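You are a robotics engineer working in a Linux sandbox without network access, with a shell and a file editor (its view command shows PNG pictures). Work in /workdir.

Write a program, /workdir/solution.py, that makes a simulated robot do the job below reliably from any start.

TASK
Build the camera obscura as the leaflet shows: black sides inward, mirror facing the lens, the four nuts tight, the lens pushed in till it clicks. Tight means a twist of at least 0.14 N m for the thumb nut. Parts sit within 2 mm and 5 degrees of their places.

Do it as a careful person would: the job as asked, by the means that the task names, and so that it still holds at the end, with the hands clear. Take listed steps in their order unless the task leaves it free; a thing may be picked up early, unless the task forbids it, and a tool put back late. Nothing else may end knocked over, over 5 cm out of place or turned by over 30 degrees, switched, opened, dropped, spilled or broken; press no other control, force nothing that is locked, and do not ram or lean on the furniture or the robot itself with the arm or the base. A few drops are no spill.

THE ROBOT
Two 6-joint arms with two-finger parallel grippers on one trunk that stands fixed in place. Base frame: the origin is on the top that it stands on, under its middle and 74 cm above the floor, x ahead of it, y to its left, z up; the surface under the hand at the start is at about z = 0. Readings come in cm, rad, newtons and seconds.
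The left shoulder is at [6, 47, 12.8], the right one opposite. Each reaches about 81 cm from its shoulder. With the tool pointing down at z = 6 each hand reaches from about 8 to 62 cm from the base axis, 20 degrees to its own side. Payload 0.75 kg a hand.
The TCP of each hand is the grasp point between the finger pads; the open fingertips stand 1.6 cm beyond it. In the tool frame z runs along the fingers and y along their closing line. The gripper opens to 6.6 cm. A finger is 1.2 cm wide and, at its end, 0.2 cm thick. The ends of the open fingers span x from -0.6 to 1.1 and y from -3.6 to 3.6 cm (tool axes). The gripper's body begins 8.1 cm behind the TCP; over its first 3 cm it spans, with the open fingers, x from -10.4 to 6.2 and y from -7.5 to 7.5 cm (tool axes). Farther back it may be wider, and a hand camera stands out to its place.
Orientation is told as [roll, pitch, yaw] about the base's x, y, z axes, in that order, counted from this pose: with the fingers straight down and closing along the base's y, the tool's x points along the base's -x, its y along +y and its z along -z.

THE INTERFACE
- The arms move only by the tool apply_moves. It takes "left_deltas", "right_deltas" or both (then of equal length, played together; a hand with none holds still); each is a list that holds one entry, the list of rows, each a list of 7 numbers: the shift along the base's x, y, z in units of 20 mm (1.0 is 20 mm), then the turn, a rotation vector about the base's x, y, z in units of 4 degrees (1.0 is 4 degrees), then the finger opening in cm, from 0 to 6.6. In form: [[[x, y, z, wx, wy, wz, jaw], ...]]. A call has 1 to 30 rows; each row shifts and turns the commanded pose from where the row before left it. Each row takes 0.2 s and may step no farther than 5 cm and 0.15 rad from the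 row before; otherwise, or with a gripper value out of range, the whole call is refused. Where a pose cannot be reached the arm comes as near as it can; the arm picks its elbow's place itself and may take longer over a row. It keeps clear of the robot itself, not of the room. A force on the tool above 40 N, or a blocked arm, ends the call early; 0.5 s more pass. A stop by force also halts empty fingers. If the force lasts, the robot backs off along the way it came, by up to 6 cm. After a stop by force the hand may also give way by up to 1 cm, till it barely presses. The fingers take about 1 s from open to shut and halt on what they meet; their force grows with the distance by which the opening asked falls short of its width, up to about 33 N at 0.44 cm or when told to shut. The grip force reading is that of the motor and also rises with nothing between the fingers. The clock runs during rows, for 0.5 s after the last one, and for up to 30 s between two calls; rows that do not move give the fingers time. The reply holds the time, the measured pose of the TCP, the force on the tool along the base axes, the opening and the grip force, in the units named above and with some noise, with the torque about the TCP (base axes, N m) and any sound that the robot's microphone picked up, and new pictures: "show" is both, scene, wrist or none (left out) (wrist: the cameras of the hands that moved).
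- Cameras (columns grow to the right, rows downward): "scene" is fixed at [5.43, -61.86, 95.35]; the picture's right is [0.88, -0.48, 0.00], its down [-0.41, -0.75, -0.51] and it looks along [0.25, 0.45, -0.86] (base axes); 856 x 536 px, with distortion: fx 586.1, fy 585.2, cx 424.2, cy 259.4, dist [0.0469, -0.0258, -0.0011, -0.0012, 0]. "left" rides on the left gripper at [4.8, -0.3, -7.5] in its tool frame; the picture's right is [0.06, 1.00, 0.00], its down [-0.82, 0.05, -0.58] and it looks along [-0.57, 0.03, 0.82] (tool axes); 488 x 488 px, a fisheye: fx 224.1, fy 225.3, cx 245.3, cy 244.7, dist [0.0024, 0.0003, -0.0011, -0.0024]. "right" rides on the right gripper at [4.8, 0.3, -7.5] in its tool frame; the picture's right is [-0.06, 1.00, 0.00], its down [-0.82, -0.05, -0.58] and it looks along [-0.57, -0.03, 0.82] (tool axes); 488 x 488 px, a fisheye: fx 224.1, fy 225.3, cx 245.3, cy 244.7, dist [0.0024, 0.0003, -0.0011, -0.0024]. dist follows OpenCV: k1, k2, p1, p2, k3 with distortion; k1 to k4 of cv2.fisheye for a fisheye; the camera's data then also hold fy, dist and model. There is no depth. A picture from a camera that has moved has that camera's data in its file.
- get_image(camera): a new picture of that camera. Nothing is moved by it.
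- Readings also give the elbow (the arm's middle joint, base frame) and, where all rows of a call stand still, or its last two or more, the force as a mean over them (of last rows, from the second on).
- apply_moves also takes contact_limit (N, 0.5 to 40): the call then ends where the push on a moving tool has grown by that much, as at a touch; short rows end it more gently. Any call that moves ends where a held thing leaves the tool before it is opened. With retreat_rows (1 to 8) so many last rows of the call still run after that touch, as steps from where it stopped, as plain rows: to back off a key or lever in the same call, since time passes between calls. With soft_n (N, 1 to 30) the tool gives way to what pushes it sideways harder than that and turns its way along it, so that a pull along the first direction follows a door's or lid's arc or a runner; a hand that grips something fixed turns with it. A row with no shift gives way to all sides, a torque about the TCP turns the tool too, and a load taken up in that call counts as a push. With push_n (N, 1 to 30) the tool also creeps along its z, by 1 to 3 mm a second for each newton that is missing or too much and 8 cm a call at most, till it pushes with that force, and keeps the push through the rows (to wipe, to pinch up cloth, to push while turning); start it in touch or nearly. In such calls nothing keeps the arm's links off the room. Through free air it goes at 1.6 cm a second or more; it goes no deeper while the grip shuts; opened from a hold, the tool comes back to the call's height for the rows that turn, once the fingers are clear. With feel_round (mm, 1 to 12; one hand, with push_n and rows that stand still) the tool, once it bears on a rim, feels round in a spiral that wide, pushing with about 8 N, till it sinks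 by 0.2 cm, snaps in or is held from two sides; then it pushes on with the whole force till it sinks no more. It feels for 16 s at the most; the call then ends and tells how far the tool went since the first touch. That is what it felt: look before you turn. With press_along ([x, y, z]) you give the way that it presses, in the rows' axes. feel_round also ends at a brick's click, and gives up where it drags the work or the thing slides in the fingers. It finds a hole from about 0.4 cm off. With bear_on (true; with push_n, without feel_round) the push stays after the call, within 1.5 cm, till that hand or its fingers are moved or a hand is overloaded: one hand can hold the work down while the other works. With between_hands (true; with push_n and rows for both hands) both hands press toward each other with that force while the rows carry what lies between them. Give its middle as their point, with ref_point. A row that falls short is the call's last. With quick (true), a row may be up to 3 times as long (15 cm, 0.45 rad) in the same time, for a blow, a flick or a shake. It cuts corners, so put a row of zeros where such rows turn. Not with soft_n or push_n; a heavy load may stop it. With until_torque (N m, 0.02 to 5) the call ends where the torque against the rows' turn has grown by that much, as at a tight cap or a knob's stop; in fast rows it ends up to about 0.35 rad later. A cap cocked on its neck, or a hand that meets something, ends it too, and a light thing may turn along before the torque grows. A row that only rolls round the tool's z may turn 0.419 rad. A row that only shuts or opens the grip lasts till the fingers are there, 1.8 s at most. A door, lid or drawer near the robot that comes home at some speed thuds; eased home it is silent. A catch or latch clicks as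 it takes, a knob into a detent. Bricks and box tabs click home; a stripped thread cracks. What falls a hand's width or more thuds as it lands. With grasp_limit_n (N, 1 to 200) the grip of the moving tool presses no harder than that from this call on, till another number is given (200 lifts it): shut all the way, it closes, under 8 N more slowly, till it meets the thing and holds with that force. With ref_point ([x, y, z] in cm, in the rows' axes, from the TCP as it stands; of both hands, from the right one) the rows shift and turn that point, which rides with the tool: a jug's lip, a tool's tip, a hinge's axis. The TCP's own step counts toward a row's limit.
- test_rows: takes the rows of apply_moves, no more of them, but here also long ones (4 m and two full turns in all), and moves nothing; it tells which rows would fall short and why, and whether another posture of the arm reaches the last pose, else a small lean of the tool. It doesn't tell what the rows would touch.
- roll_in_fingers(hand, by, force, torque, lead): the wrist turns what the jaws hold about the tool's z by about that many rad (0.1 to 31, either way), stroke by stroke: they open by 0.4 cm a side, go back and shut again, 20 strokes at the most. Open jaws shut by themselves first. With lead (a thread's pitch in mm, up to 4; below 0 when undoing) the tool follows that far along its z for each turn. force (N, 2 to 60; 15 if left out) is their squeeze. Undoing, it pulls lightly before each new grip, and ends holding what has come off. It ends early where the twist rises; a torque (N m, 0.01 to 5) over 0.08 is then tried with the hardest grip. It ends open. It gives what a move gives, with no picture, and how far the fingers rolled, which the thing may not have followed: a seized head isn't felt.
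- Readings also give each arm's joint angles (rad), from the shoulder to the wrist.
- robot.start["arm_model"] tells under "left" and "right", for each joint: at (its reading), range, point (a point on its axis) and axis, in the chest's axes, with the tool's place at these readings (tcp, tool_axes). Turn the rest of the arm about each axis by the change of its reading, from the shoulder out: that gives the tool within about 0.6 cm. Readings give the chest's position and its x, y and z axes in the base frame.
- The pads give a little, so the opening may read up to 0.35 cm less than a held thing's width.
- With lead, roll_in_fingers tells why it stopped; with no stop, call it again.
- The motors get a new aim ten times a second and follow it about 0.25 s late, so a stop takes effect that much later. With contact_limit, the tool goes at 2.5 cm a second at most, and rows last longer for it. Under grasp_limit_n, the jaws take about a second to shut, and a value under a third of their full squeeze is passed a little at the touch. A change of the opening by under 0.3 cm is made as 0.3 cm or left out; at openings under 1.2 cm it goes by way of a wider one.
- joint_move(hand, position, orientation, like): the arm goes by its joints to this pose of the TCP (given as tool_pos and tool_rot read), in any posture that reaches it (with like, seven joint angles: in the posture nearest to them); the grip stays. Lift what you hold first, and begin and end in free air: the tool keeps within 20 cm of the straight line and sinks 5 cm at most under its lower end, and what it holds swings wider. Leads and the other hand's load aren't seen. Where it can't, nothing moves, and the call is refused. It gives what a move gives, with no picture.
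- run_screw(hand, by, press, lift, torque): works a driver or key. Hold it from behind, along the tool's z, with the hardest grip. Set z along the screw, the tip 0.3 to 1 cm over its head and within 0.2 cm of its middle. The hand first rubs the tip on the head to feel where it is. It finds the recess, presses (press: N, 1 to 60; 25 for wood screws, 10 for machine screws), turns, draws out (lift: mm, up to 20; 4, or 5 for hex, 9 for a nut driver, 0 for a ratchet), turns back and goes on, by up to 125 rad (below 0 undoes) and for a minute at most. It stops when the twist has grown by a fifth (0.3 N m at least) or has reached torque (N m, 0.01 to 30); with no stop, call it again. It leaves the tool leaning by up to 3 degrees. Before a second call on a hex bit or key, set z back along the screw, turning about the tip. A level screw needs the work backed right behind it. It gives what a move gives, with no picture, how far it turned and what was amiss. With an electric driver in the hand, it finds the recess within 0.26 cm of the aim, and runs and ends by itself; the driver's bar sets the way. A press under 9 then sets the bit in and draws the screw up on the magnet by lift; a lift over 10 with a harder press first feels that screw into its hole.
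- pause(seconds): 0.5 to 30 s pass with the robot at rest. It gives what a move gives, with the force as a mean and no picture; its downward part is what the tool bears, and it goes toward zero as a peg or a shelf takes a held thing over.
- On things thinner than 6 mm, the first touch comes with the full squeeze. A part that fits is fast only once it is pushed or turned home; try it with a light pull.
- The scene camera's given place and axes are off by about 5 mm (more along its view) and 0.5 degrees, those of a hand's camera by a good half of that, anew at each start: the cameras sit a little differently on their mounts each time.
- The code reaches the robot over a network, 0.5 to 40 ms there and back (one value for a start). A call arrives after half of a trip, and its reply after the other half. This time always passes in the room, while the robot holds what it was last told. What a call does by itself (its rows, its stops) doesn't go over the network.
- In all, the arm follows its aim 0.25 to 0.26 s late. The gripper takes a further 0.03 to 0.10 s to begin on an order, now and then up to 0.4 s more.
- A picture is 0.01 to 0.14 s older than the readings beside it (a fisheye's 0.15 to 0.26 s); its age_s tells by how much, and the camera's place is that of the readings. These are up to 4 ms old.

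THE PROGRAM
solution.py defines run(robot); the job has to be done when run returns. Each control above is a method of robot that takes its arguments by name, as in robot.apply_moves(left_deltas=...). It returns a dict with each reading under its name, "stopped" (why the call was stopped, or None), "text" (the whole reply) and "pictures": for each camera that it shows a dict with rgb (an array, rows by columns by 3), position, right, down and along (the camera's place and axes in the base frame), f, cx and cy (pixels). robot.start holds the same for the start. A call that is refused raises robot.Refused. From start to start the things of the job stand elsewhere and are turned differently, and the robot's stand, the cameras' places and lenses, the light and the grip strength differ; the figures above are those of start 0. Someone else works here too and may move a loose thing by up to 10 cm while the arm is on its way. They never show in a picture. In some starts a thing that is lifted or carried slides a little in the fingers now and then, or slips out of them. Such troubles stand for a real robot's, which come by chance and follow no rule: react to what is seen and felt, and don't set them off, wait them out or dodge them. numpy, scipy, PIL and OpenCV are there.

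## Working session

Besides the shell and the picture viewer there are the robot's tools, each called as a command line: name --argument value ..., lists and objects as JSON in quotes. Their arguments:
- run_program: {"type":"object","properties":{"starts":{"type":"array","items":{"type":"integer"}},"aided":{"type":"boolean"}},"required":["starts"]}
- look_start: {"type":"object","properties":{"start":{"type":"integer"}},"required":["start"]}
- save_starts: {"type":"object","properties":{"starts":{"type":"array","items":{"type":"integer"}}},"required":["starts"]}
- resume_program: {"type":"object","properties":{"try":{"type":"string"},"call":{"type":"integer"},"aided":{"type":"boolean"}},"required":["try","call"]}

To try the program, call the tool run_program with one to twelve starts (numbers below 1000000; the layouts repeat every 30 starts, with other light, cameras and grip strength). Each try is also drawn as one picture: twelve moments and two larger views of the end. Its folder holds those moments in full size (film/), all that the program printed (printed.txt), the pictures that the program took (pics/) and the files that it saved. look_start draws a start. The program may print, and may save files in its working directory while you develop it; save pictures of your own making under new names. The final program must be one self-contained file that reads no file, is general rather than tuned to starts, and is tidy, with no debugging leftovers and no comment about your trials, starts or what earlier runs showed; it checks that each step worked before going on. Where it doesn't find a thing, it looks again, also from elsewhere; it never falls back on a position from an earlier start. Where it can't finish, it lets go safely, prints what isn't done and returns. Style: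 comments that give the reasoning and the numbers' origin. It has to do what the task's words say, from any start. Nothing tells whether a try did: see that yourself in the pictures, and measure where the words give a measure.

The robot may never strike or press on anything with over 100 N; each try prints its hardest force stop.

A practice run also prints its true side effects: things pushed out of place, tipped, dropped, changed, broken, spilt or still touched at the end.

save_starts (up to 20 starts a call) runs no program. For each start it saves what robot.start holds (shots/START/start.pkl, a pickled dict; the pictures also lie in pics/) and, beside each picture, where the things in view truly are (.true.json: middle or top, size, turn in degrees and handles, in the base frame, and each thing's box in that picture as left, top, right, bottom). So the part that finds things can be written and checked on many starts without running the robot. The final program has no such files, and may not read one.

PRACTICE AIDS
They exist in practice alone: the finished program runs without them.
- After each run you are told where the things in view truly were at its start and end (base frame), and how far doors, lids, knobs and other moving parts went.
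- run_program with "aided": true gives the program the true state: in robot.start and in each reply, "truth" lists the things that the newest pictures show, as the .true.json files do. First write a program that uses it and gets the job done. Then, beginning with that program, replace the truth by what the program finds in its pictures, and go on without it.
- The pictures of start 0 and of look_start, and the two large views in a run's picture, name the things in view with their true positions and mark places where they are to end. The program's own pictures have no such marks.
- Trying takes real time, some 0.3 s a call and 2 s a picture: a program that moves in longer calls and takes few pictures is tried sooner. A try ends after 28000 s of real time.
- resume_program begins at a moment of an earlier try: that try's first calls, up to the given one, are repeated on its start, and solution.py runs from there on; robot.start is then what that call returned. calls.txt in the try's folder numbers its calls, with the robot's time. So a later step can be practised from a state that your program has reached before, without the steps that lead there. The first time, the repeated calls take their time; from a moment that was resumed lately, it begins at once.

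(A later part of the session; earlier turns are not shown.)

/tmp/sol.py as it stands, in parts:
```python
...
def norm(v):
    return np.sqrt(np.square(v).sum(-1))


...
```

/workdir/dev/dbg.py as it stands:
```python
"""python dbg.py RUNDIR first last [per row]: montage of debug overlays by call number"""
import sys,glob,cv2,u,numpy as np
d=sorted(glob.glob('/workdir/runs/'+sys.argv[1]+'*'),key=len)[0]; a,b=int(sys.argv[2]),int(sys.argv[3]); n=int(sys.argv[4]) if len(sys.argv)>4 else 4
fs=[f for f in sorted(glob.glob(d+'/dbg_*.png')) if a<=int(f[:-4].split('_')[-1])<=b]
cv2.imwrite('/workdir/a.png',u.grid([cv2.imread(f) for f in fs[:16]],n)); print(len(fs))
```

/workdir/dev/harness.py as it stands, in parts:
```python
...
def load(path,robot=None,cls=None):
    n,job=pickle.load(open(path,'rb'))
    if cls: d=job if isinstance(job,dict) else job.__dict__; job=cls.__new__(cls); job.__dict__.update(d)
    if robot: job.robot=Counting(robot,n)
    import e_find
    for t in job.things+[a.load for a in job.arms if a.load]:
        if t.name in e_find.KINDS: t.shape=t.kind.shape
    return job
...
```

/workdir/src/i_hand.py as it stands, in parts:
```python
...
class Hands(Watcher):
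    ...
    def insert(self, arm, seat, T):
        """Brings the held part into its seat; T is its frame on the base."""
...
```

```bash
cd /workdir/dev; cat > t52.py <<'E'
import pickle,numpy as np,collections,sys
sys.path.insert(0,'/workdir/src')
from i_hand import *
np.set_printoptions(precision=2,suppress=True,linewidth=200)
R=sorted(pickle.load(open('/tmp/bench0.pkl','rb'))+pickle.load(open('/tmp/bench1.pkl','rb')),key=lambda r:r['f'])
G=np.array([(a,d,s) for a in np.arange(-.6,.61,.075) for d in np.arange(-.6,1.3,.075) for s in np.arange(-12,13,1.5)])
Z=np.abs(G).sum(1).argmin()
def err(r,k):
    tt=r['ttilt']; tt=180-tt if tt>120 else tt; t=r['tilt'][k]; t=np.minimum(t,180-t)
    e=norm(r['err'][k][...,[0,2]])
    return e if r['name'] in('lens','lens board') else np.hypot(e,np.abs(t-tt)*DEG*3)
R=[r for r in R if err(r,np.arange(len(G))).min()<.25]
def ev(tag,score,show=False):
    by=collections.defaultdict(list); bad=[]
    for r in R:
        k=score(r).argmax(); e=err(r,k); by[r['name']].append(e)
        if e>.5+(.5 if r['name']=='lens board' else 0): bad.append('%s %s e%.1f z%.1f h%.0f'%(r['f'][9:20],r['name'][:4],e,err(r,Z),r['h']))
    print(tag.ljust(16),' '.join('%s %.2f/%.2f/%d'%(n[:4]+n[-1],np.median(v),np.percentile(v,90),(np.array(v)>.5).sum()) for n,v in by.items()))
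    if show: print('\n'.join(bad))
def S(r,**w): return sum(t[k]*v for t in r['terms'] for k,v in w.items())
if __name__=='__main__':
    print(collections.Counter(r['name'] for r in R))
    ev('none',lambda r:-np.abs(G).sum(1))
    ev('v0',lambda r:S(r,v0=1)); ev('vlog',lambda r:S(r,vlog=1))
    for w in (1,2,4): ev('v0-clut%d'%w,lambda r:S(r,v0=1,clut=-w))
    for w in (1,2,4): ev('vlog-clutlog%d'%w,lambda r:S(r,vlog=1,clutlog=-w))
E
python t52.py
```

```text
Counter({'post': 96, 'side panel': 53, 'nut': 45, 'mirror block': 38, 'end panel': 29, 'lens board': 23, 'top plate': 22, 'screen': 21, 'hood': 18, 'lens': 3})
none             mirrk 0.09/0.32/2 postt 0.11/0.21/0 sidel 0.08/0.17/2 end l 0.10/0.53/3 lensd 0.12/0.22/0 top e 0.19/0.49/2 nutt 0.17/0.46/3 scren 0.08/0.21/1 hoodd 0.11/0.21/0 lenss 0.09/0.15/0
v0               mirrk 0.09/1.23/7 postt 0.12/0.18/0 sidel 0.10/0.16/0 end l 0.10/0.17/0 lensd 0.09/0.14/0 top e 0.10/0.26/0 nutt 0.30/0.51/6 scren 0.08/0.13/0 hoodd 0.11/0.17/0 lenss 0.09/0.09/0
vlog             mirrk 0.09/0.37/4 postt 0.11/0.18/0 sidel 0.09/0.16/0 end l 0.10/0.17/0 lensd 0.07/0.14/0 top e 0.10/0.29/0 nutt 0.29/0.51/6 scren 0.09/0.15/0 hoodd 0.09/0.19/0 lenss 0.08/0.12/0
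v0-clut1         mirrk 0.09/1.03/6 postt 0.11/0.17/0 sidel 0.10/0.16/0 end l 0.10/0.18/0 lensd 0.10/0.14/0 top e 0.10/0.26/0 nutt 0.31/0.49/4 scren 0.07/0.13/0 hoodd 0.11/0.17/0 lenss 0.05/0.08/0
v0-clut2         mirrk 0.09/1.03/6 postt 0.11/0.17/0 sidel 0.09/0.16/0 end l 0.10/0.19/0 lensd 0.10/0.14/0 top e 0.10/0.26/0 nutt 0.32/0.48/3 scren 0.07/0.13/0 hoodd 0.11/0.17/0 lenss 0.07/0.08/0
v0-clut4         mirrk 0.09/0.28/3 postt 0.11/0.17/0 sidel 0.09/0.15/0 end l 0.10/0.19/0 lensd 0.10/0.14/0 top e 0.10/0.26/0 nutt 0.31/0.48/3 scren 0.06/0.13/0 hoodd 0.11/0.16/0 lenss 0.07/0.08/0
vlog-clutlog1    mirrk 0.09/0.15/2 postt 0.11/0.17/0 sidel 0.09/0.17/0 end l 0.10/0.17/0 lensd 0.08/0.14/0 top e 0.10/0.23/0 nutt 0.29/0.51/6 scren 0.08/0.15/0 hoodd 0.11/0.16/0 lenss 0.09/0.12/0
vlog-clutlog2    mirrk 0.09/0.16/2 postt 0.11/0.17/0 sidel 0.09/0.16/0 end l 0.10/0.17/0 lensd 0.08/0.14/0 top e 0.10/0.23/0 nutt 0.29/0.50/5 scren 0.08/0.15/0 hoodd 0.11/0.18/0 lenss 0.09/0.12/0
vlog-clutlog4    mirrk 0.09/0.16/1 postt 0.11/0.17/0 sidel 0.09/0.16/0 end l 0.08/0.18/0 lensd 0.07/0.14/0 top e 0.10/0.23/0 nutt 0.29/0.50/5 scren 0.07/0.15/0 hoodd 0.11/0.18/0 lenss 0.09/0.12/0
```

```bash
cd /workdir/dev; cat > t53.py <<'E'
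from t52 import *
size=np.sqrt(G[:,0]**2+G[:,1]**2+(G[:,2]*DEG*3)**2)
for w in (3,6,10): ev('clutlog%d'%w,lambda r:S(r,vlog=1,clutlog=-w))
for p in (.02,.04,.08): ev('prior%.2f'%p,lambda r:S(r,vlog=1,clutlog=-4)-p*S(r,n=1)*np.minimum(size,.8),p==.04)
ev('own',lambda r:r['terms'][0]['vlog']-4*r['terms'][0]['clutlog']); ev('other',lambda r:r['terms'][1]['vlog']-4*r['terms'][1]['clutlog'])
for r in R:
    if r['name']=='nut':
        k=S(r,vlog=1,clutlog=-4).argmax(); print(r['f'][9:20],'zero',r['err'][Z],'best',r['err'][k],G[k],[int(t['n']) for t in r['terms']])
E
python t53.py | head -50
```

```text
clutlog3         mirrk 0.09/0.16/1 postt 0.10/0.17/0 sidel 0.09/0.17/0 end l 0.09/0.18/0 lensd 0.07/0.14/0 top e 0.10/0.23/0 nutt 0.29/0.50/5 scren 0.07/0.15/0 hoodd 0.11/0.18/0 lenss 0.09/0.12/0
clutlog6         mirrk 0.09/0.16/1 postt 0.11/0.17/0 sidel 0.09/0.16/0 end l 0.09/0.18/0 lensd 0.07/0.14/0 top e 0.10/0.23/0 nutt 0.31/0.50/5 scren 0.06/0.15/0 hoodd 0.10/0.16/0 lenss 0.09/0.12/0
clutlog10        mirrk 0.09/0.18/1 postt 0.10/0.17/0 sidel 0.09/0.16/0 end l 0.10/0.18/0 lensd 0.09/0.14/0 top e 0.10/0.23/0 nutt 0.31/0.48/3 scren 0.06/0.18/0 hoodd 0.11/0.16/0 lenss 0.08/0.09/0
prior0.02        mirrk 0.09/0.15/0 postt 0.11/0.17/0 sidel 0.09/0.16/0 end l 0.08/0.18/0 lensd 0.07/0.14/0 top e 0.10/0.23/0 nutt 0.29/0.50/5 scren 0.06/0.15/0 hoodd 0.11/0.18/0 lenss 0.09/0.12/0
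prior0.04        mirrk 0.08/0.14/0 postt 0.10/0.17/0 sidel 0.09/0.15/0 end l 0.09/0.18/0 lensd 0.07/0.14/0 top e 0.10/0.23/0 nutt 0.25/0.46/3 scren 0.07/0.15/0 hoodd 0.11/0.16/0 lenss 0.09/0.12/0
39/rec_0845 nut e0.5 z0.0 h14
39/rec_0847 nut e0.6 z0.6 h12
48/rec_0435 nut e0.5 z0.5 h12
prior0.08        mirrk 0.08/0.14/1 postt 0.10/0.17/0 sidel 0.08/0.14/0 end l 0.08/0.18/0 lensd 0.07/0.14/0 top e 0.10/0.23/0 nutt 0.22/0.45/2 scren 0.07/0.15/0 hoodd 0.11/0.16/0 lenss 0.09/0.09/0
own              mirrk 0.11/1.25/8 postt 0.11/0.18/1 sidel 0.15/0.39/4 end l 0.16/0.45/1 lensd 0.11/0.39/1 top e 0.14/0.25/0 nutt 0.29/0.50/5 scren 0.06/0.13/0 hoodd 0.11/0.18/0 lenss 0.09/0.12/0
other            mirrk 0.09/0.31/3 postt 0.22/1.07/23 sidel 0.09/0.19/0 end l 0.14/0.20/0 lensd 0.12/0.15/0 top e 0.14/0.35/2 nutt 1.09/1.41/45 scren 0.13/0.32/0 hoodd 0.14/0.21/0 lenss 0.06/0.10/0
35/rec_0389 zero [-0.03 -0.02  0.05] best [-0.25 -0.02  0.35] [-0.23 -0.3   0.  ] [63, 0]
35/rec_0391 zero [-0.03 -0.    0.16] best [-0.11 -0.    0.24] [-0.08 -0.08  0.  ] [62, 0]
35/rec_0567 zero [ 0.03 -0.02 -0.11] best [-0.05 -0.02  0.11] [-0.08 -0.23  0.  ] [61, 0]
35/rec_0571 zero [-0.05 -0.07  0.06] best [-0.12 -0.07  0.21] [-0.08 -0.15  0.  ] [61, 0]
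35/rec_0670 zero [-0.18 -0.09  0.07] best [-0.33 -0.09  0.37] [-0.15 -0.3   0.  ] [63, 0]
35/rec_0672 zero [-0.28 -0.05  0.38] best [-0.28 -0.05  0.38] [-0. -0.  0.] [65, 0]
39/rec_0464 zero [-0.05  0.04 -0.02] best [-0.13  0.04  0.21] [-0.08 -0.23  0.  ] [59, 0]
39/rec_0467 zero [-0.13  0.04  0.06] best [-0.2   0.04  0.21] [-0.08 -0.15  0.  ] [59, 0]
39/rec_0560 zero [-0.14  0.14  0.12] best [-0.36  0.14  0.5 ] [-0.23 -0.38 -1.5 ] [61, 0]
39/rec_0562 zero [-0.23  0.17  0.22] best [-0.23  0.17  0.22] [-0. -0.  0.] [64, 0]
39/rec_0701 zero [-0.17  0.1   0.46] best [-0.17  0.1   0.46] [-0. -0.  0.] [64, 0]
39/rec_0845 zero [-0.03  0.05 -0.01] best [-0.25  0.05  0.43] [-0.23 -0.45 -1.5 ] [60, 0]
39/rec_0847 zero [-0.29  0.06  0.53] best [-0.29  0.06  0.46] [-0.    0.07  1.5 ] [63, 0]
45/rec_0484 zero [-0.1  -0.02 -0.05] best [-0.25 -0.02  0.33] [-0.15 -0.38  0.  ] [62, 0]
45/rec_0486 zero [-0.07 -0.01  0.03] best [-0.15 -0.01  0.25] [-0.08 -0.23  0.  ] [61, 0]
45/rec_0574 zero [ 0.12  0.03 -0.  ] best [-0.02  0.03  0.22] [-0.15 -0.23 -3.  ] [61, 0]
45/rec_0578 zero [-0.01  0.02  0.16] best [-0.09  0.02  0.31] [-0.08 -0.15  0.  ] [62, 0]
45/rec_0696 zero [ 0.09  0.06 -0.08] best [-0.07  0.06  0.29] [-0.15 -0.38  1.5 ] [58, 0]
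45/rec_0699 zero [-0.12  0.11  0.33] best [-0.12  0.11  0.33] [-0.  -0.  -1.5] [63, 8]
48/rec_0431 zero [ 0.06 -0.05  0.08] best [-0.16 -0.05  0.38] [-0.23 -0.3   0.  ] [59, 0]
48/rec_0435 zero [-0.22 -0.14  0.47] best [-0.22 -0.14  0.48] [-0.  -0.   1.5] [64, 0]
48/rec_0693 zero [ 0.13 -0.13 -0.09] best [-0.09 -0.13  0.21] [-0.23 -0.3   0.  ] [61, 0]
48/rec_0695 zero [-0.11 -0.06  0.16] best [-0.11 -0.06  0.16] [-0. -0.  0.] [62, 0]
48/rec_0784 zero [ 0.11 -0.04  0.17] best [ 0.12 -0.04  0.17] [-0.  -0.  -1.5] [61, 0]
48/rec_0787 zero [ 0.02 -0.03  0.09] best [-0.06 -0.03  0.24] [-0.08 -0.15  0.  ] [59, 0]
50/rec_0418 zero [-0.03 -0.03 -0.03] best [-0.18 -0.03  0.27] [-0.15 -0.3   0.  ] [62, 0]
50/rec_0421 zero [-0.22  0.01  0.5 ] best [-0.14  0.01  0.21] [0.07 0.3  1.5 ] [66, 0]
50/rec_0515 zero [ 0.01 -0.05  0.12] best [-0.06 -0.05  0.19] [-0.08 -0.08 -1.5 ] [62, 0]
50/rec_0519 zero [-0.08 -0.01  0.22] best [-0.08 -0.01  0.15] [-0.    0.07  0.  ] [64, 0]
50/rec_0724 zero [ 0.05 -0.02 -0.26] best [-0.03 -0.02  0.12] [-0.08 -0.38  0.  ] [63, 0]
50/rec_0727 zero [-0.09  0.02  0.08] best [-0.09  0.02  0.08] [-0. -0.  0.] [64, 0]
51/rec_0414 zero [ 0.   -0.02  0.06] best [-0.15 -0.02  0.28] [-0.15 -0.23  0.  ] [58, 0]
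51/rec_0416 zero [-0.05 -0.03  0.19] best [-0.12 -0.03  0.26] [-0.08 -0.08  0.  ] [59, 0]
51/rec_0616 zero [ 0.04 -0.07 -0.06] best [-0.03 -0.07  0.17] [-0.08 -0.23 -1.5 ] [64, 0]
51/rec_0620 zero [-0.12 -0.1   0.36] best [-0.12 -0.1   0.29] [-0.    0.07  0.  ] [67, 0]
51/rec_0750 zero [ 0.15  0.07 -0.14] best [0.08 0.07 0.16] [-0.08 -0.3   0.  ] [64, 0]
51/rec_0752 zero [0.13 0.07 0.08] best [0.05 0.07 0.23] [-0.08 -0.15  0.  ] [64, 0]
58/rec_0456 zero [ 0.01 -0.04  0.01] best [-0.14 -0.04  0.31] [-0.15 -0.3  -1.5 ] [61, 0]
58/rec_0459 zero [-0.16 -0.02  0.24] best [-0.16 -0.02  0.24] [-0.  -0.  -1.5] [62, 0]
```

```bash
cd /workdir; grep -h "^nut " runs/062_*/log.txt | cut -c1-150; grep -n -B3 -A28 "FAIL\|False" runs/062_start48/log.txt | grep -A40 -m1 "nut l 0 False" | cut -c1-200 | head -5; grep -n "TROUBLE\|LOST\|stop:" runs/062_start{48,39,45,50,51,58,35,47}/log.txt | cut -c1-220
```

```text
nut l 1 True  0.60 tug 0.02 s5 T 18 14 19 25 h -0.10 #459
nut l 1 True  0.73 0.71 tug 0.31 s5 T 16 18 23 21 h 0.11 #550
nut l 0 True  0.59 tug 0.02 s5 T 17 18 24 24 h -0.15 #634
nut l 0 True  0.79 0.76 tug 0.14 s5 T 19 17 22 21 h 0.40 #749
nut r 1 True  0.65 0.62 tug 0.05 s5 T 17 19 23 25 h -0.09 #546
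nut r 1 True  0.64 tug 0.01 s5 T 8 7 7 13 s6 T 19 21 21 19 h 0.14 #681
nut r 0 True  0.81 0.70 tug 0.01 s5 T 20 14 14 12 s6 T 24 17 18 22 h 0.64 #804
nut r 2 True  0.82 0.75 tug 0.01 s5 T 15 17 23 25 h 0.40 #922
nut l 1 True  0.59 tug 0.22 s5 T 14 21 19 23 h 0.18 #556
nut r 1 True  0.64 tug 0.22 s5 T 11 16 13 20 s6 T 23 25 27 23 h 0.52 #679
nut r 1 True  0.78 0.72 tug 0.02 s5 T 18 18 20 30 h 0.57 #765
nut l 1 True  0.58 tug 0.01 s5 T 16 17 20 27 h 0.87 #877
nut l 3 False  0.85 0.83 tug 0.01 h 2.27 #449
nut l 1 True  0.64 tug 0.03 s5 T 17 18 20 22 h 0.30 #770
nut l 1 True  0.60 tug 0.07 s5 T 21 22 22 17 h 0.03 #858
nut r 1 True  1.00 0.49 tug 0.01 s5 T 19 22 19 21 h -0.09 #964
nut r 2 True  0.89 0.83 tug 0.07 s5 T 11 15 20 21 h 0.54 #499
nut l 1 True  0.68 0.64 tug 0.01 s5 T 17 20 23 20 h 0.31 #585
nut r 1 True  0.51 tug 0.12 s5 T 16 13 19 21 h 0.30 #690
nut l 2 True  0.49 tug 0.06 s5 T 10 12 -6 -4 s6 T 14 18 19 20 h 0.43 #818
nut r 1 True  0.62 tug 0.22 s5 T 17 19 17 24 h 0.15 #486
nut r 1 True  0.65 0.61 tug 0.13 s5 T 4 1 -0 2 s6 T 16 22 22 30 h 0.09 #600
nut l 1 True  0.73 0.70 tug 0.01 s5 T 15 20 22 20 h 0.43 #711
nut l 1 True  0.64 tug 0.22 s5 T 16 19 21 26 h 0.33 #822
nut l 2 True  0.68 0.63 tug 0.29 s5 T 17 12 16 24 h 0.37 #544
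nut l 1 True  0.59 tug 0.27 s5 T 21 15 27 17 h -0.03 #645
nut l 0 True  0.69 0.60 tug 0.12 s5 T 19 17 22 23 h 0.18 #734
nut l 1 True  0.85 0.72 tug 0.12 s5 T 18 20 17 26 h 0.52 #847
runs/062_start48/log.txt:376:   stop: None ['left hand out of reach, approached as far as the arm can: row 1 (row 1: joint 6 at its end (1 is at the shoulder); short by 0.3 cm and 0.105 rad)']
runs/062_start48/log.txt:378:TROUBLE the nut is lost #449
runs/062_start48/log.txt:379:LOST nut [ 8.  3. 11.] #450
runs/062_start48/log.txt:383:   stop: None ["right hand out of reach, approached as far as the arm can: row 1 (row 1: the arm would meet the robot's body; short by 1.2 cm and 0.035 rad)"]
runs/062_start48/log.txt:393:TROUBLE the nut is lost #475
runs/062_start48/log.txt:394:LOST nut [ 8.  2. 11.] #476
runs/062_start48/log.txt:395:   stop: None ['right hand out of reach, approached as far as the arm can: row 1 (row 1: joint 6 at its end (1 is at the shoulder); short by 3.5 cm and 0.14 rad)']
runs/062_start48/log.txt:418:TROUBLE the nut is lost #518
runs/062_start48/log.txt:419:LOST nut [ 9.  0. 11.] #519
runs/062_start48/log.txt:420:   stop: None ['right hand out of reach, approached as far as the arm can: row 1 (row 1: joint 6 at its end (1 is at the shoulder); short by 3.7 cm and 0.122 rad)']
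runs/062_start48/log.txt:443:   stop: stopped in row 2 (right hand): the force on the tool passed its limit at 45 N (the readings are from after the stop); the commanded pose is now the measured one ["right hand out of r
runs/062_start48/log.txt:444:   stop: None ["right hand out of reach, approached as far as the arm can: row 1 (row 1: the arm would meet the robot's body; short by 0.3 cm and 0.017 rad)"]
runs/062_start48/log.txt:449:TROUBLE the nut is lost #576
runs/062_start48/log.txt:450:LOST nut [ 7. -1. 11.] #577
runs/062_start48/log.txt:451:   stop: None ['right hand out of reach, approached as far as the arm can: row 1 (row 1: joint 6 at its end (1 is at the shoulder); short by 2.1 cm and 0.087 rad)']
runs/062_start48/log.txt:455:   stop: None ["right hand out of reach, approached as far as the arm can: row 16 (row 16: the arm would meet the robot's body; short by 0.0 cm and 0.07 rad)"]
runs/062_start48/log.txt:456:   stop: None ["right hand out of reach, approached as far as the arm can: row 1 (row 1: the arm would meet the robot's body; short by 2.5 cm and 0.122 rad)"]
runs/062_start48/log.txt:457:   stop: None ["right hand out of reach, approached as far as the arm can: row 1 (row 1: the arm would meet the robot's body; short by 2.5 cm and 0.122 rad)"]
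runs/062_start48/log.txt:461:   stop: None ["right hand out of reach, approached as far as the arm can: row 7 (row 7: the arm would meet the robot's body; short by 0.1 cm and 0.087 rad)"]
runs/062_start48/log.txt:462:   stop: None ["right hand out of reach, approached as far as the arm can: row 1 (row 1: the arm would meet the robot's body; short by 2.3 cm and 0.087 rad)"]
runs/062_start48/log.txt:467:   stop: None ["right hand out of reach, approached as far as the arm can: row 1 (row 1: the arm would meet the robot's body; short by 2.0 cm and 0.105 rad)"]
runs/062_start48/log.txt:468:   stop: None ["right hand out of reach, approached as far as the arm can: row 1 (row 1: the arm would meet the robot's body; short by 2.4 cm and 0.122 rad)"]
runs/062_start48/log.txt:473:   stop: None ["right hand out of reach, approached as far as the arm can: row 14 (row 14: the arm would meet the robot's body; short by 0.0 cm and 0.087 rad)"]
runs/062_start48/log.txt:474:   stop: None ["right hand out of reach, approached as far as the arm can: row 1 (row 1: the arm would meet the robot's body; short by 2.3 cm and 0.122 rad)"]
runs/062_start48/log.txt:475:   stop: None ["right hand out of reach, approached as far as the arm can: row 1 (row 1: the arm would meet the robot's body; short by 2.4 cm and 0.122 rad)"]
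runs/062_start48/log.txt:489:   stop: None ["right hand out of reach, approached as far as the arm can: row 15 (row 15: the arm would meet the robot's body; short by 0.1 cm and 0.087 rad)"]
runs/062_start48/log.txt:490:   stop: None ["right hand out of reach, approached as far as the arm can: row 1 (row 1: the arm would meet the robot's body; short by 2.3 cm and 0.105 rad)"]
runs/062_start48/log.txt:491:   stop: None ["right hand out of reach, approached as far as the arm can: row 1 (row 1: the arm would meet the robot's body; short by 2.4 cm and 0.105 rad)"]
runs/062_start48/log.txt:495:   stop: None ["right hand out of reach, approached as far as the arm can: row 6 (row 6: the arm would meet the robot's body; short by 0.2 cm and 0.105 rad)"]
runs/062_start48/log.txt:496:   stop: None ["right hand out of reach, approached as far as the arm can: row 1 (row 1: the arm would meet the robot's body; short by 1.0 cm and 0.07 rad)"]
runs/062_start48/log.txt:519:TROUBLE the nut is lost #681
runs/062_start48/log.txt:520:LOST nut [40. 19.  1.] #681
runs/062_start39/log.txt:17:   stop: stopped in row 14 (right hand): the held thing left the tool; the commanded pose is now the measured one []
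runs/062_start39/log.txt:23:   stop: stopped in row 8 (right hand): the held thing left the tool; the commanded pose is now the measured one []
runs/062_start39/log.txt:514:   stop: stopped in row 1 (right hand): the force on the tool passed its limit at 42 N (the readings are from after the stop); the commanded pose is now the measured one []
runs/062_start50/log.txt:19:   stop: stopped in row 8 (right hand): the held thing left the tool; the commanded pose is now the measured one []
runs/062_start58/log.txt:16:   stop: stopped in row 30 (left hand): the held thing left the tool; the commanded pose is now the measured one []
runs/062_start58/log.txt:22:   stop: stopped in row 4 (left hand): the held thing left the tool; the commanded pose is now the measured one []
runs/062_start58/log.txt:410:   stop: stopped in row 1 (left hand): the held thing left the tool; the commanded pose is now the measured one []
runs/062_start58/log.txt:411:TROUBLE the nut is lost #560
runs/062_start58/log.txt:412:LOST nut [16.  5.  4.] #560
runs/062_start58/log.txt:637:TROUBLE the hood is lost #893
runs/062_start58/log.txt:638:LOST hood [ 37. -25.   3.] #895
runs/062_start47/log.txt:285:TROUBLE a straight move is out of reach #372
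runs/062_start47/log.txt:290:TROUBLE the end panel is lost #384
runs/062_start47/log.txt:291:LOST end panel [43. 29.  5.] #384
```

```bash
cd /workdir; sed -n 362,520p runs/062_start48/log.txt | cut -c1-190 | grep -v "bare\|roll\|robot's body"
```

```text
   428 shut off mm [ 1.3 -1.5  1.5] deg [-0.2 -0.1  0. ] Fz -0.2 gap 1.95
   431 build 0.44 0.44 mm [0.1 0.1 0.1] deg [ 0.  -0.   0.1]
   431 build 0.44 mm [-1.   1.7  0.2] deg [ 0.  -0.  -0.1]
   431 load 0.48 mm [-0.7 -2.9  3.8] deg [-0.  0. -0.]
   435 build 0.39 0.39 mm [ 0.  0. -0.] deg [ 0. -0. -0.]
   435 build 0.39 mm [ 0.1 -0.1 -0.1] deg [ 0.  -0.  -0.3]
   435 load 0.14 mm [ 0.2  0.9 -0.9] deg [ 1.5 -0.4  0. ]
   436    hover h 1.25 [-0.   0.2 -0.   0.1 -0.1  0.2]  Fz 1.7 gap 1.95
   437   gate 0.8 feel h 0.85 off mm [-1.7  0.6 -0. ] deg [ 0.3  0.1 -0.1] Fz 9.0 gap 1.95
   438   gate 0.8 feel h 0.83 off mm [-1.7  0.2 -0. ] deg [ 0.2  0.5 -0.3] Fz 10.5 gap 1.95
   446 nut 0.14 0.44 mm [-5.4  9.2  0. ] deg [ 0.  0. -0.]
   446 nut 0.44 mm [-3.9 10.4  0.1] deg [ 0.  0. -0.]
   stop: None ['left hand out of reach, approached as far as the arm can: row 1 (row 1: joint 6 at its end (1 is at the shoulder); short by 0.3 cm and 0.105 rad)']
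nut l 3 False  0.85 0.83 tug 0.01 h 2.27 #449
TROUBLE the nut is lost #449
LOST nut [ 8.  3. 11.] #450
   452 nut 0.62 0.65 0.66 mm [ 0.1 -0.1  7.5] deg [-0.4 -0.4  0.3]
   456 nut 0.68 mm [ 1.2 -2.1  0. ] deg [0. 0. 0.]
   nut in tool [-0.24  0.1   2.54] tips 1.33
   465 nut 0.54 mm [-0.2  0.8  0. ] deg [-0. -0. -0.]
   nut in tool [-0.04 -0.07  1.42] tips 0.15
   474 nut 0.42 0.42 mm [0. 0. 0.] deg [ 0. -0. -0.]
   474 nut 0.42 mm [-0.  -1.   0.1] deg [ 0. -0. -0.]
TROUBLE the nut is lost #475
LOST nut [ 8.  2. 11.] #476
   stop: None ['right hand out of reach, approached as far as the arm can: row 1 (row 1: joint 6 at its end (1 is at the shoulder); short by 3.5 cm and 0.14 rad)']
   480 nut 0.75 0.77 0.79 mm [0.4 0.5 7. ] deg [-1.2 -0.6  0.2]
   485 nut 0.62 mm [ 2.  -1.2  0. ] deg [0. 0. 0.]
   nut in tool [-0.17 -0.06  1.45] tips 0.22
   493 nut 0.40 0.41 mm [-0.  0.  0.] deg [-0. -0. -0.]
   493 nut 0.40 mm [-0.9 -1.1  0.1] deg [-0. -0. -0.]
   nut in tool [-0.1   0.09  1.62] tips 0.33
   501 nut 0.66 mm [ 0.5 -0.2  0. ] deg [ 0. -0.  0.]
   nut in tool [-0.01  0.    1.66] tips 0.30
   509 nut 0.42 0.42 mm [ 0. -0.  0.] deg [ 0. -0. -0.]
   509 nut 0.42 mm [-0.1 -0.6  0.1] deg [ 0. -0. -0.]
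   nut in tool [-0.13  0.01  1.81] tips 0.39
   517 nut 0.42 0.42 mm [-0.1  0.   0. ] deg [-0. -0. -0.]
   517 nut 0.42 mm [0.2 0.1 0.1] deg [-0. -0. -0.]
TROUBLE the nut is lost #518
LOST nut [ 9.  0. 11.] #519
   stop: None ['right hand out of reach, approached as far as the arm can: row 1 (row 1: joint 6 at its end (1 is at the shoulder); short by 3.7 cm and 0.122 rad)']
   523 nut 0.73 0.76 0.76 mm [-0.4  1.9  6.8] deg [-1.5 -0.3  0.1]
   528 nut 0.83 mm [0.7 1.9 0.1] deg [-0.  0. -0.]
   nut in tool [-0.13 -0.1   1.51] tips 0.29
   537 nut 0.62 mm [-0.8  0.7  0.1] deg [-0.  0. -0.]
   nut in tool [ 0.   -0.13  1.36] tips 0.08
   546 nut 0.62 mm [ 0.5 -0.2  0.1] deg [-0.  0. -0.]
   nut in tool [-0.27 -0.08  1.74] tips 0.40
   555 nut 0.66 mm [-1.   1.2  0.1] deg [-0.  0.  0.]
   nut in tool [-0.29 -0.07  1.7 ] tips 0.30
   564 nut 0.12 0.17 mm [-12.3  -0.8  -0.1] deg [ 0. -0.  0.]
   564 nut 0.17 mm [-13.3   3.3  -0. ] deg [ 0. -0. -0.]
   566 build 0.43 0.81 mm [-19.5  -8.3  -0.2] deg [ 0.  0. -4.]
   566 nut 0.69 mm [0.9 1.8 0. ] deg [-0.  0. -0.]
   stop: stopped in row 2 (right hand): the force on the tool passed its limit at 45 N (the readings are from after the stop); the commanded pose is now the measured one ["right hand out of 
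   nut in tool [0.26 0.65 1.7 ] tips 0.21
   575 nut 0.50 mm [-1.5  0.9  0.1] deg [-0.  0.  0.]
TROUBLE the nut is lost #576
LOST nut [ 7. -1. 11.] #577
   stop: None ['right hand out of reach, approached as far as the arm can: row 1 (row 1: joint 6 at its end (1 is at the shoulder); short by 2.1 cm and 0.087 rad)']
   581 nut 0.77 0.77 0.74 mm [ 0.1 -0.2  1.7] deg [2.1 0.  0.2]
   584 nut 0.78 mm [ 1.8 -0.3  0. ] deg [0. 0. 0.]
   nut in tool [-0.58 -0.21  1.53] tips 0.23
   592 nut 0.82 mm [ 0.5 -1.   0. ] deg [ 0.  0. -0.]
   nut in tool [-0.11  0.01  2.09] tips 0.79
   601 nut 0.76 mm [-2.5  4.6  0. ] deg [ 0.  0. -0.]
   nut in tool [-0.02 -0.25  1.62] tips 0.27
   610 nut 0.72 mm [-1.7  2.9  0. ] deg [ 0.  0. -0.]
   nut in tool [-0.38 -0.25  1.55] tips 0.14
   619 nut 0.32 0.46 mm [-1.6  3.9  0. ] deg [-0.  0. -0.]
   619 nut 0.46 mm [-1.4  7.3  0. ] deg [ 0.  0. -0.]
   nut in tool [-0.19  0.06  1.98] tips 0.50
   628 nut 0.70 mm [2.6 6.2 0.1] deg [ 0.  0. -0.]
   nut in tool [-0.06 -0.08  1.81] tips 0.26
   637 nut 0.55 mm [ 0.4 -4.8  0. ] deg [-0.  0. -0.]
   nut in tool [-0.04 -0.18  2.8 ] tips 1.19
   645 nut 0.63 mm [-0.6 -0.4  0. ] deg [ 0.  0. -0.]
   nut in tool [ 0.01 -0.12  2.05] tips 0.44
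   654 nut 0.52 mm [-1.1 -0.3  0. ] deg [ 0. -0. -0.]
   nut in tool [-0.   -0.2   2.08] tips 0.47
   672 build 0.51 mm [ 1.7 -2.7 -0.1] deg [ 0.   0.  -2.6]
   672 nut 0.77 0.80 mm [-0.6 -2.5  4.9] deg [ 1.1 -0.2 -0.1]
 ?0.77 [ 0 -3  5] [1 0 0] -0.0 t0
  take nut left cost 0.6 lean 0 
   676 nut 0.52 mm [-1.   1.2  0.5] deg [-0.   0.   0.7]
   681 nut 0.03 mm [-3.5  0.2  0. ] deg [-0. -0.  0.]
   681 nut 0.04 0.03 mm [-0.3 -0.2 -0. ] deg [-0.  0. -0.]
TROUBLE the nut is lost #681
LOST nut [40. 19.  1.] #681
```

```bash
cd /workdir; sed -n 371,392p runs/062_start48/log.txt | cut -c1-190; sed -n 440,452p runs/062_start48/calls.txt | cut -c1-250; python dev/dbg.py 062_start48 435 456 4
```

```text
   438   gate 0.8 feel h 0.83 off mm [-1.7  0.2 -0. ] deg [ 0.2  0.5 -0.3] Fz 10.5 gap 1.95
   roll 2.85 q5 1.229 h 0.75 off [0.68 7.1 ] T [-0.07, 0.0, 0.07] gap 1.97 grip 22.8 z (11.2, -84.0, 0) clock 984.5 
   roll -2.85 q5 -3.052 h 0.10 off [-3.56  1.32] T [-0.18, 0.04, 0.01] gap 3.16 grip 0.1 z (11.2, 7.0, 0) clock 992.8 
   446 nut 0.14 0.44 mm [-5.4  9.2  0. ] deg [ 0.  0. -0.]
   446 nut 0.44 mm [-3.9 10.4  0.1] deg [ 0.  0. -0.]
   stop: None ['left hand out of reach, approached as far as the arm can: row 1 (row 1: joint 6 at its end (1 is at the shoulder); short by 0.3 cm and 0.105 rad)']
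nut l 3 False  0.85 0.83 tug 0.01 h 2.27 #449
TROUBLE the nut is lost #449
LOST nut [ 8.  3. 11.] #450
   452 nut 0.62 0.65 0.66 mm [ 0.1 -0.1  7.5] deg [-0.4 -0.4  0.3]
   roll -2.85 q5 -1.669 h 1.90 off [ 1.56 -2.18] T [0.0, 0.02, -0.01] gap 3.10 grip 0.1 z (11.2, 7.0, 0) clock 1017.2 
   456 nut 0.68 mm [ 1.2 -2.1  0. ] deg [0. 0. 0.]
   stop: None ["right hand out of reach, approached as far as the arm can: row 1 (row 1: the arm would meet the robot's body; short by 1.2 cm and 0.035 rad)"]
   nut in tool [-0.24  0.1   2.54] tips 1.33
   roll 2.85 q5 -0.129 h 3.14 off [ 2.25 -1.78] T [0.19, 0.03, 0.05] gap 0.00 grip 11.7 z (11.2, -5.0, 0) clock 1028.6 stopped in row 5 (right hand): the held thing left the tool; the comma
   roll -2.85 q5 -2.855 h 3.55 off [ 3.02 -2.63] T [-0.01, 0.06, -0.02] gap 3.20 grip 0.1 z (11.2, -5.0, 0) clock 1032.2 
   465 nut 0.54 mm [-0.2  0.8  0. ] deg [-0. -0. -0.]
   nut in tool [-0.04 -0.07  1.42] tips 0.15
   roll 2.85 q5 -2.109 h -0.12 off [-2.51 -2.64] T [0.23, 0.11, 0.02] gap 2.04 grip 4.8 z (11.2, -32.0, 0) clock 1039.0 
   roll -2.85 q5 -3.055 h -0.10 off [-2.58 -0.55] T [-0.13, -0.02, 0.01] gap 3.23 grip 0.1 z (11.2, -32.0, 0) clock 1041.7 
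   474 nut 0.42 0.42 mm [0. 0. 0.] deg [ 0. -0. -0.]
   474 nut 0.42 mm [-0.  -1.   0.1] deg [ 0. -0. -0.]
440 984.5 s apply_moves
441 987.3 s apply_moves
442 988.2 s apply_moves
443 989.1 s apply_moves
444 989.8 s apply_moves
445 990.7 s apply_moves
446 992.8 s apply_moves
447 993.7 s apply_moves
448 994.4 s apply_moves
449 995.1 s apply_moves
450 995.8 s apply_moves
451 1000.0 s apply_moves
452 1003.5 s apply_moves
11
```

View /workdir/a.png

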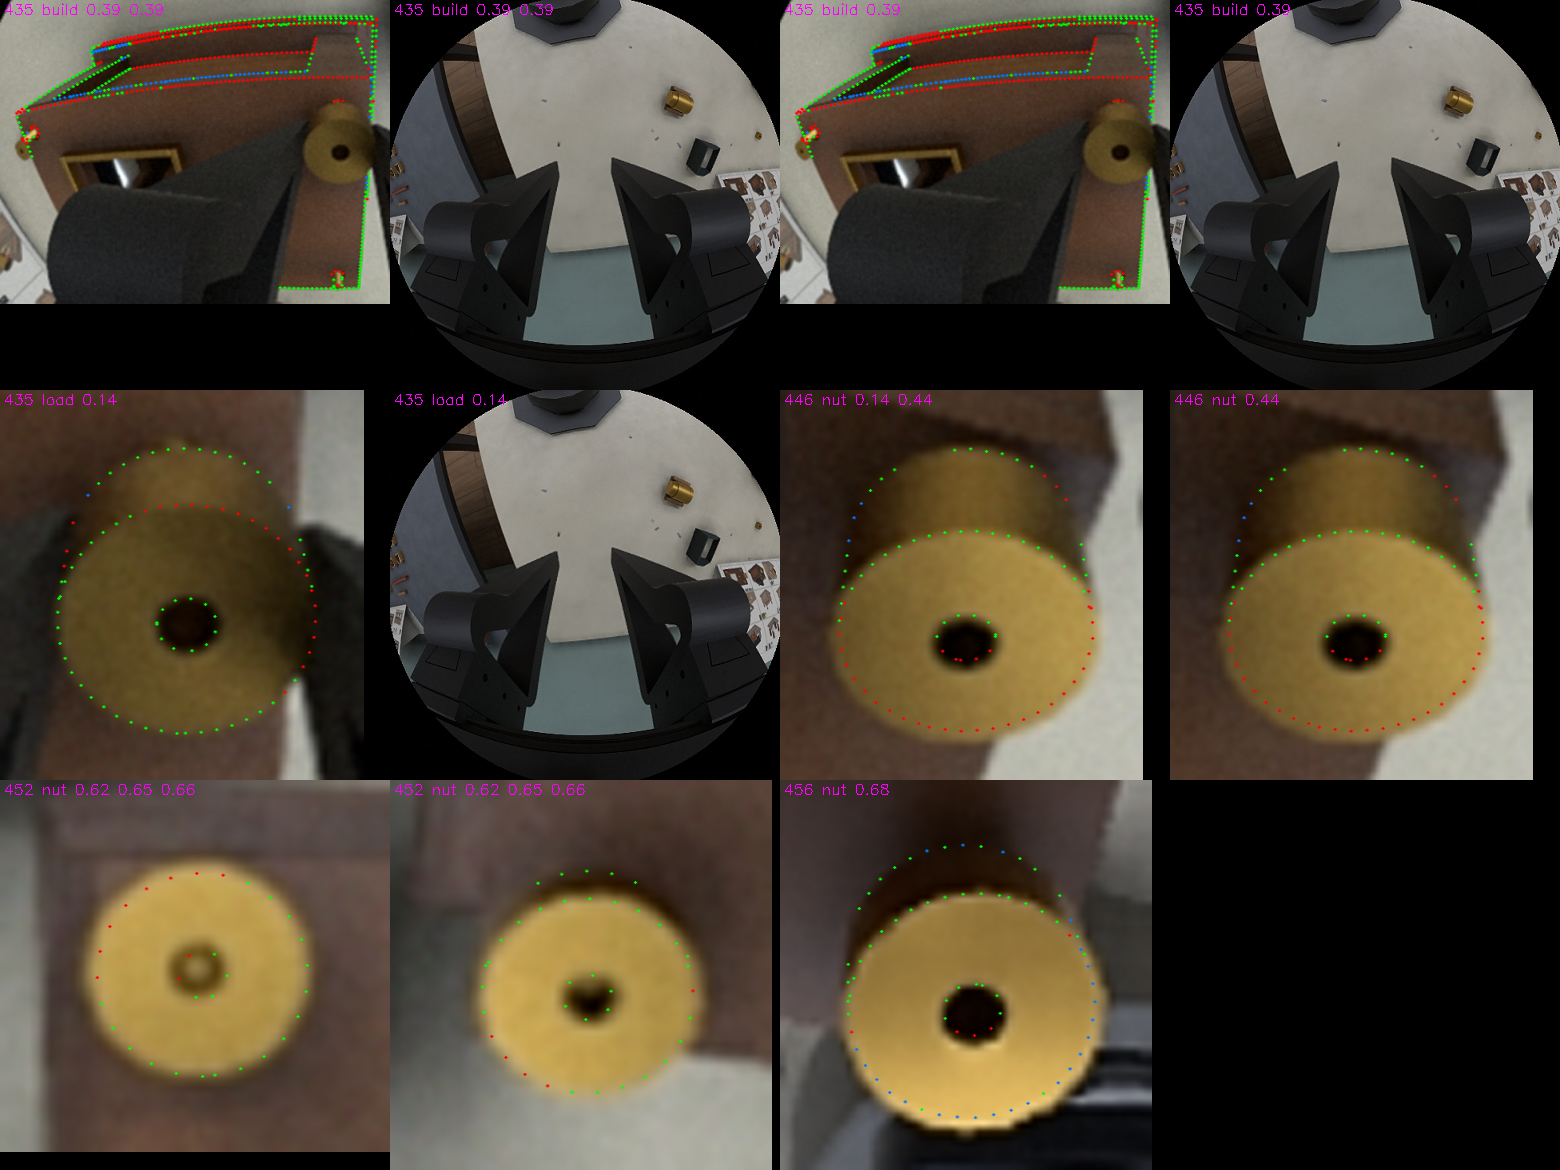

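```bash
cd /workdir; grep -h "step9\|step8" runs/062_*/log.txt; sed -n 215,313p runs/062_start47/log.txt | cut -c1-170 | grep -v "bare\|^  File\|^    [a-z~^]"
```

```text
[step8] call 977 t=1838 cpu=175
[step9] call 1014 t=1911 cpu=184
[step8] call 926 t=1831 cpu=217
[step9] call 1005 t=1999 cpu=242
[step8] call 1018 t=1978 cpu=195
[step9] call 1104 t=2150 cpu=215
[step8] call 874 t=1758 cpu=201
[step9] call 917 t=1855 cpu=212
[step8] call 878 t=1708 cpu=186
[step9] call 915 t=1792 cpu=200
[step8] call 928 t=1789 cpu=184
[step9] call 969 t=1881 cpu=192
   299 load 0.76 mm [-2.9  1.5  2.1] deg [ 2.1  4.  -0. ]
   300    slide 5.16 h 6.12 off mm [ 3.   0.2 -0. ] deg [-1.  -0.7  0.2] Fz 3.7 gap 0.3
   301    slide 3.66 h 5.67 off mm [ 4.9 -0.1 -0. ] deg [-1.5 -2.1 -0. ] Fz 21.7 gap 0.3
side l 22 False  7.45 6.97 6.54 seen 6.68 h 5.67 #301
   303 build 0.67 mm [-0.1 -0.3  0.1] deg [-0.  -0.  -0.1]
   303 load 1.62 mm [-7.2  3.9  1.2] deg [ 5.7 10.6  0. ]
   306 build 0.64 mm [ 0.2 -0.   0.3] deg [ 0. -0.  0.]
   306 load 0.77 mm [-2.1  1.2  2. ] deg [2.1 4.  0. ]
   310 build 0.64 mm [ 0.   0.3 -0.1] deg [ 0.  -0.  -0.2]
   310 load 0.00 mm [ 0. -0.  0.] deg [-0.  0. -0.]
   311    hover h 8.55 [ 0.2  0.2 -0.   0.3  0.1 -0.1]  Fz 1.5 gap 0.3
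   312   gate 8.0 feel h 7.40 off mm [-2.3 -0.2  0. ] deg [ 1.1  0.3 -0.5] Fz 1.9 gap 0.3
   313   gate 7.2 feel h 6.78 off mm [-2.1  0.6 -0. ] deg [ 1.2  0.2 -0.4] Fz -0.1 gap 0.3
   314 build 0.64 mm [-0.1 -0.4 -0.3] deg [-0.   0.   0.2]
   314 load 0.26 mm [-0.9  0.5 -0.6] deg [ 0.7  1.3 -0. ]
   315    slide 5.27 h 5.37 off mm [-0.7  0.2 -0. ] deg [-0.3  0.1 -0.1] Fz 1.3 gap 0.3
   316    slide 3.77 h 3.78 off mm [-0.9  0.7  0. ] deg [-0.3 -0.2 -0.5] Fz 3.6 gap 0.3
   317    slide 2.27 h 2.50 off mm [-0.7  1.1 -0. ] deg [-0.3 -0.5 -0.3] Fz 4.5 gap 0.3
   318    slide 0.77 h 0.89 off mm [-0.7  1.1 -0. ] deg [-0.3 -0.4 -0.2] Fz 3.2 gap 0.3
   319    slide 0.30 h 0.65 off mm [-0.9  1.1 -0. ] deg [-0.3 -0.4  0.1] Fz 2.9 gap 0.3
side l 37 True  7.40 6.78 seen 6.77 h -0.06 #320
   322 build 0.64 mm [0.5 0.7 0. ] deg [0.  0.  0.2]
   322 side p 0.62 0.69 mm [-0.5  0.8 -0.5] deg [-0.1 -0.1 -0.1]
 ?0.69 [-1  0  0] [0 0 0] 0.0 t0
[step2] call 324 t=730 cpu=141
  take end panel left cost 1.8 lean 15 
   328 end pa 0.37 mm [-2.3  0.3  0.2] deg [-0.   0.   2.7]
   328 end pa 0.35 0.29 mm [-0.1 -0.   0.1] deg [-0.  0.  0.]
   330 end pa 0.38 mm [ 0.4 -0.1  0.3] deg [-0.   0.  -0.3]
   330 end pa 0.37 0.32 mm [-0.1  0.1  0.3] deg [-0.  0.  0.]
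   337 end pa 0.30 mm [0.  0.2 0.5] deg [-0.  0. -0.]
   337 end pa 0.30 0.39 mm [1.2 0.3 0. ] deg [-0.   0.  -2.3]
   337 at grasp off mm [-0.8 -0.8 -0.1] deg [0.1 0.1 0.2] Fz -2.2 gap 2.4
   338 shut off mm [-1.  -1.3 -0. ] deg [0.  0.  0.2] Fz -0.8 gap 0.3
   343 build 0.63 mm [-1.2  0.3  0.1] deg [-0.  -0.  -0.5]
   343 load 0.08 mm [ 0.  -0.   0.7] deg [ 0.  0. -0.]
   345 build 0.63 mm [ 0.  -0.1  0.3] deg [-0.   0.  -0.1]
   345 load 0.21 mm [-0.9 -1.6  0.2] deg [-1.3  0.7  0. ]
   346    hover h 8.10 [-0.4  2.9  0.  -0.1  0.3  0. ]  Fz 1.9 gap 0.3
   347    hover h 7.90 [-0.3  1.2  0.   0.1  0.  -0.2]  Fz -3.0 gap 0.3
   348    hover h 8.43 [ 0.7 -1.6  0.  -0.2 -0.3  0.1]  Fz -2.9 gap 0.3
   349    hover h 8.19 [ 0.5  0.   0.  -0.   0.2 -0. ]  Fz 2.2 gap 0.3
   350   gate 7.9 feel h 7.46 off mm [-1.3  1.1 -0. ] deg [ 0.2  0.6 -0.1] Fz -1.1 gap 0.3
   351   gate 7.3 feel h 7.18 off mm [-0.4 -0.8  0. ] deg [ 0.   0.8 -0.3] Fz 4.0 gap 0.3
   352    hover h 7.50 [ 0.7  0.9  0.   0.1 -0.2 -0.2]  Fz 0.6 gap 0.3
   353   gate 7.3 feel h 6.95 off mm [-0.5 -0.1 -0. ] deg [-0.1  0.1 -0.4] Fz 9.9 gap 0.3
   354   gate 7.3 feel h 6.82 off mm [-0.7 -0.3 -0. ] deg [-0.2  0.4 -0.2] Fz 4.3 gap 0.3
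   355 build 0.63 mm [ 0.  -0.3  0.1] deg [ 0.  -0.  -0.1]
   355 load 0.65 mm [-2.2 -3.7  1.6] deg [-5.2  3.   0. ]
   356    slide 5.46 h 6.55 off mm [1.4 6.2 0. ] deg [-0.3 -0.7  0.1] Fz 9.4 gap 0.3
end  l 9 False  7.46 7.18 6.95 6.82 seen 6.98 h 6.55 #356
   358 build 0.65 mm [-0.   0.3 -0.5] deg [-0. -0.  0.]
   358 load 1.20 mm [-3.4 -6.   2. ] deg [-10.5   5.8   0. ]
   362 build 0.70 mm [-0.3  0.1 -0. ] deg [-0.  0.  0.]
   362 load 0.33 mm [-0.7 -1.2  0.3] deg [-2.6  1.5 -0. ]
   364 build 0.68 mm [ 0.4  0.2 -0.1] deg [-0.  -0.  -0.1]
   364 load 0.11 mm [-0.4 -0.7  0.8] deg [-0. -0. -0.]
   365    hover h 8.57 [-1.9 -0.2 -0.   0.1  0.2 -0.2]  Fz 3.2 gap 0.3
   366    hover h 8.20 [-0.4 -0.4 -0.  -0.1  0.2 -0. ]  Fz 3.5 gap 0.3
   367   gate 7.9 feel h 7.25 off mm [-0.1  1.4 -0. ] deg [ 0.2  0.4 -0.1] Fz 3.5 gap 0.3
   368   gate 7.3 feel h 6.76 off mm [-0.7  1.9  0. ] deg [ 0.6  0.9 -0.2] Fz 7.5 gap 0.3
   369 build 0.68 mm [-0.   0.  -0.1] deg [ 0. -0. -0.]
   369 load 0.86 mm [-3.  -5.5  1. ] deg [-7.9  4.4  0. ]
   370    slide 5.37 h 6.65 off mm [ 1.3  6.2 -0. ] deg [-0.2 -0.8 -0.5] Fz 8.8 gap 0.3
end  l 15 False  7.25 6.76 seen 6.90 h 6.65 #370
   372 build 0.65 mm [0.2 0.4 0. ] deg [-0.  0.  0.]
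   372 load 1.19 mm [-3.3 -5.9  1.7] deg [-10.5   5.9   0. ]
TROUBLE a straight move is out of reach #372
  take end panel left cost 1.5 lean 15 
   384 end pa 0.06 mm [-2.3 -3.6  0. ] deg [ 0.  -0.   2.2]
   384 end pa 0.06 0.09 mm [ 0.  -0.1  0. ] deg [0. 0. 0.]
TROUBLE the end panel is lost #384
LOST end panel [43. 29.  5.] #384
seek 0 3 missing ['end pa'] []
seek 1 7 missing ['end pa'] []
seek 2 11 missing [] [('end panel', array([-6., -0.,  5.]), (np.float64(0.6335903322901191), np.float64(0.7559103641456582)))]
Traceback (most recent call last):
f_rig.Stuck: there is no way to bring the end panel to its seat

[fail] call 395 t=902 cpu=153
STOPPED there is no way to bring the end panel to its seat 10 901.7
```

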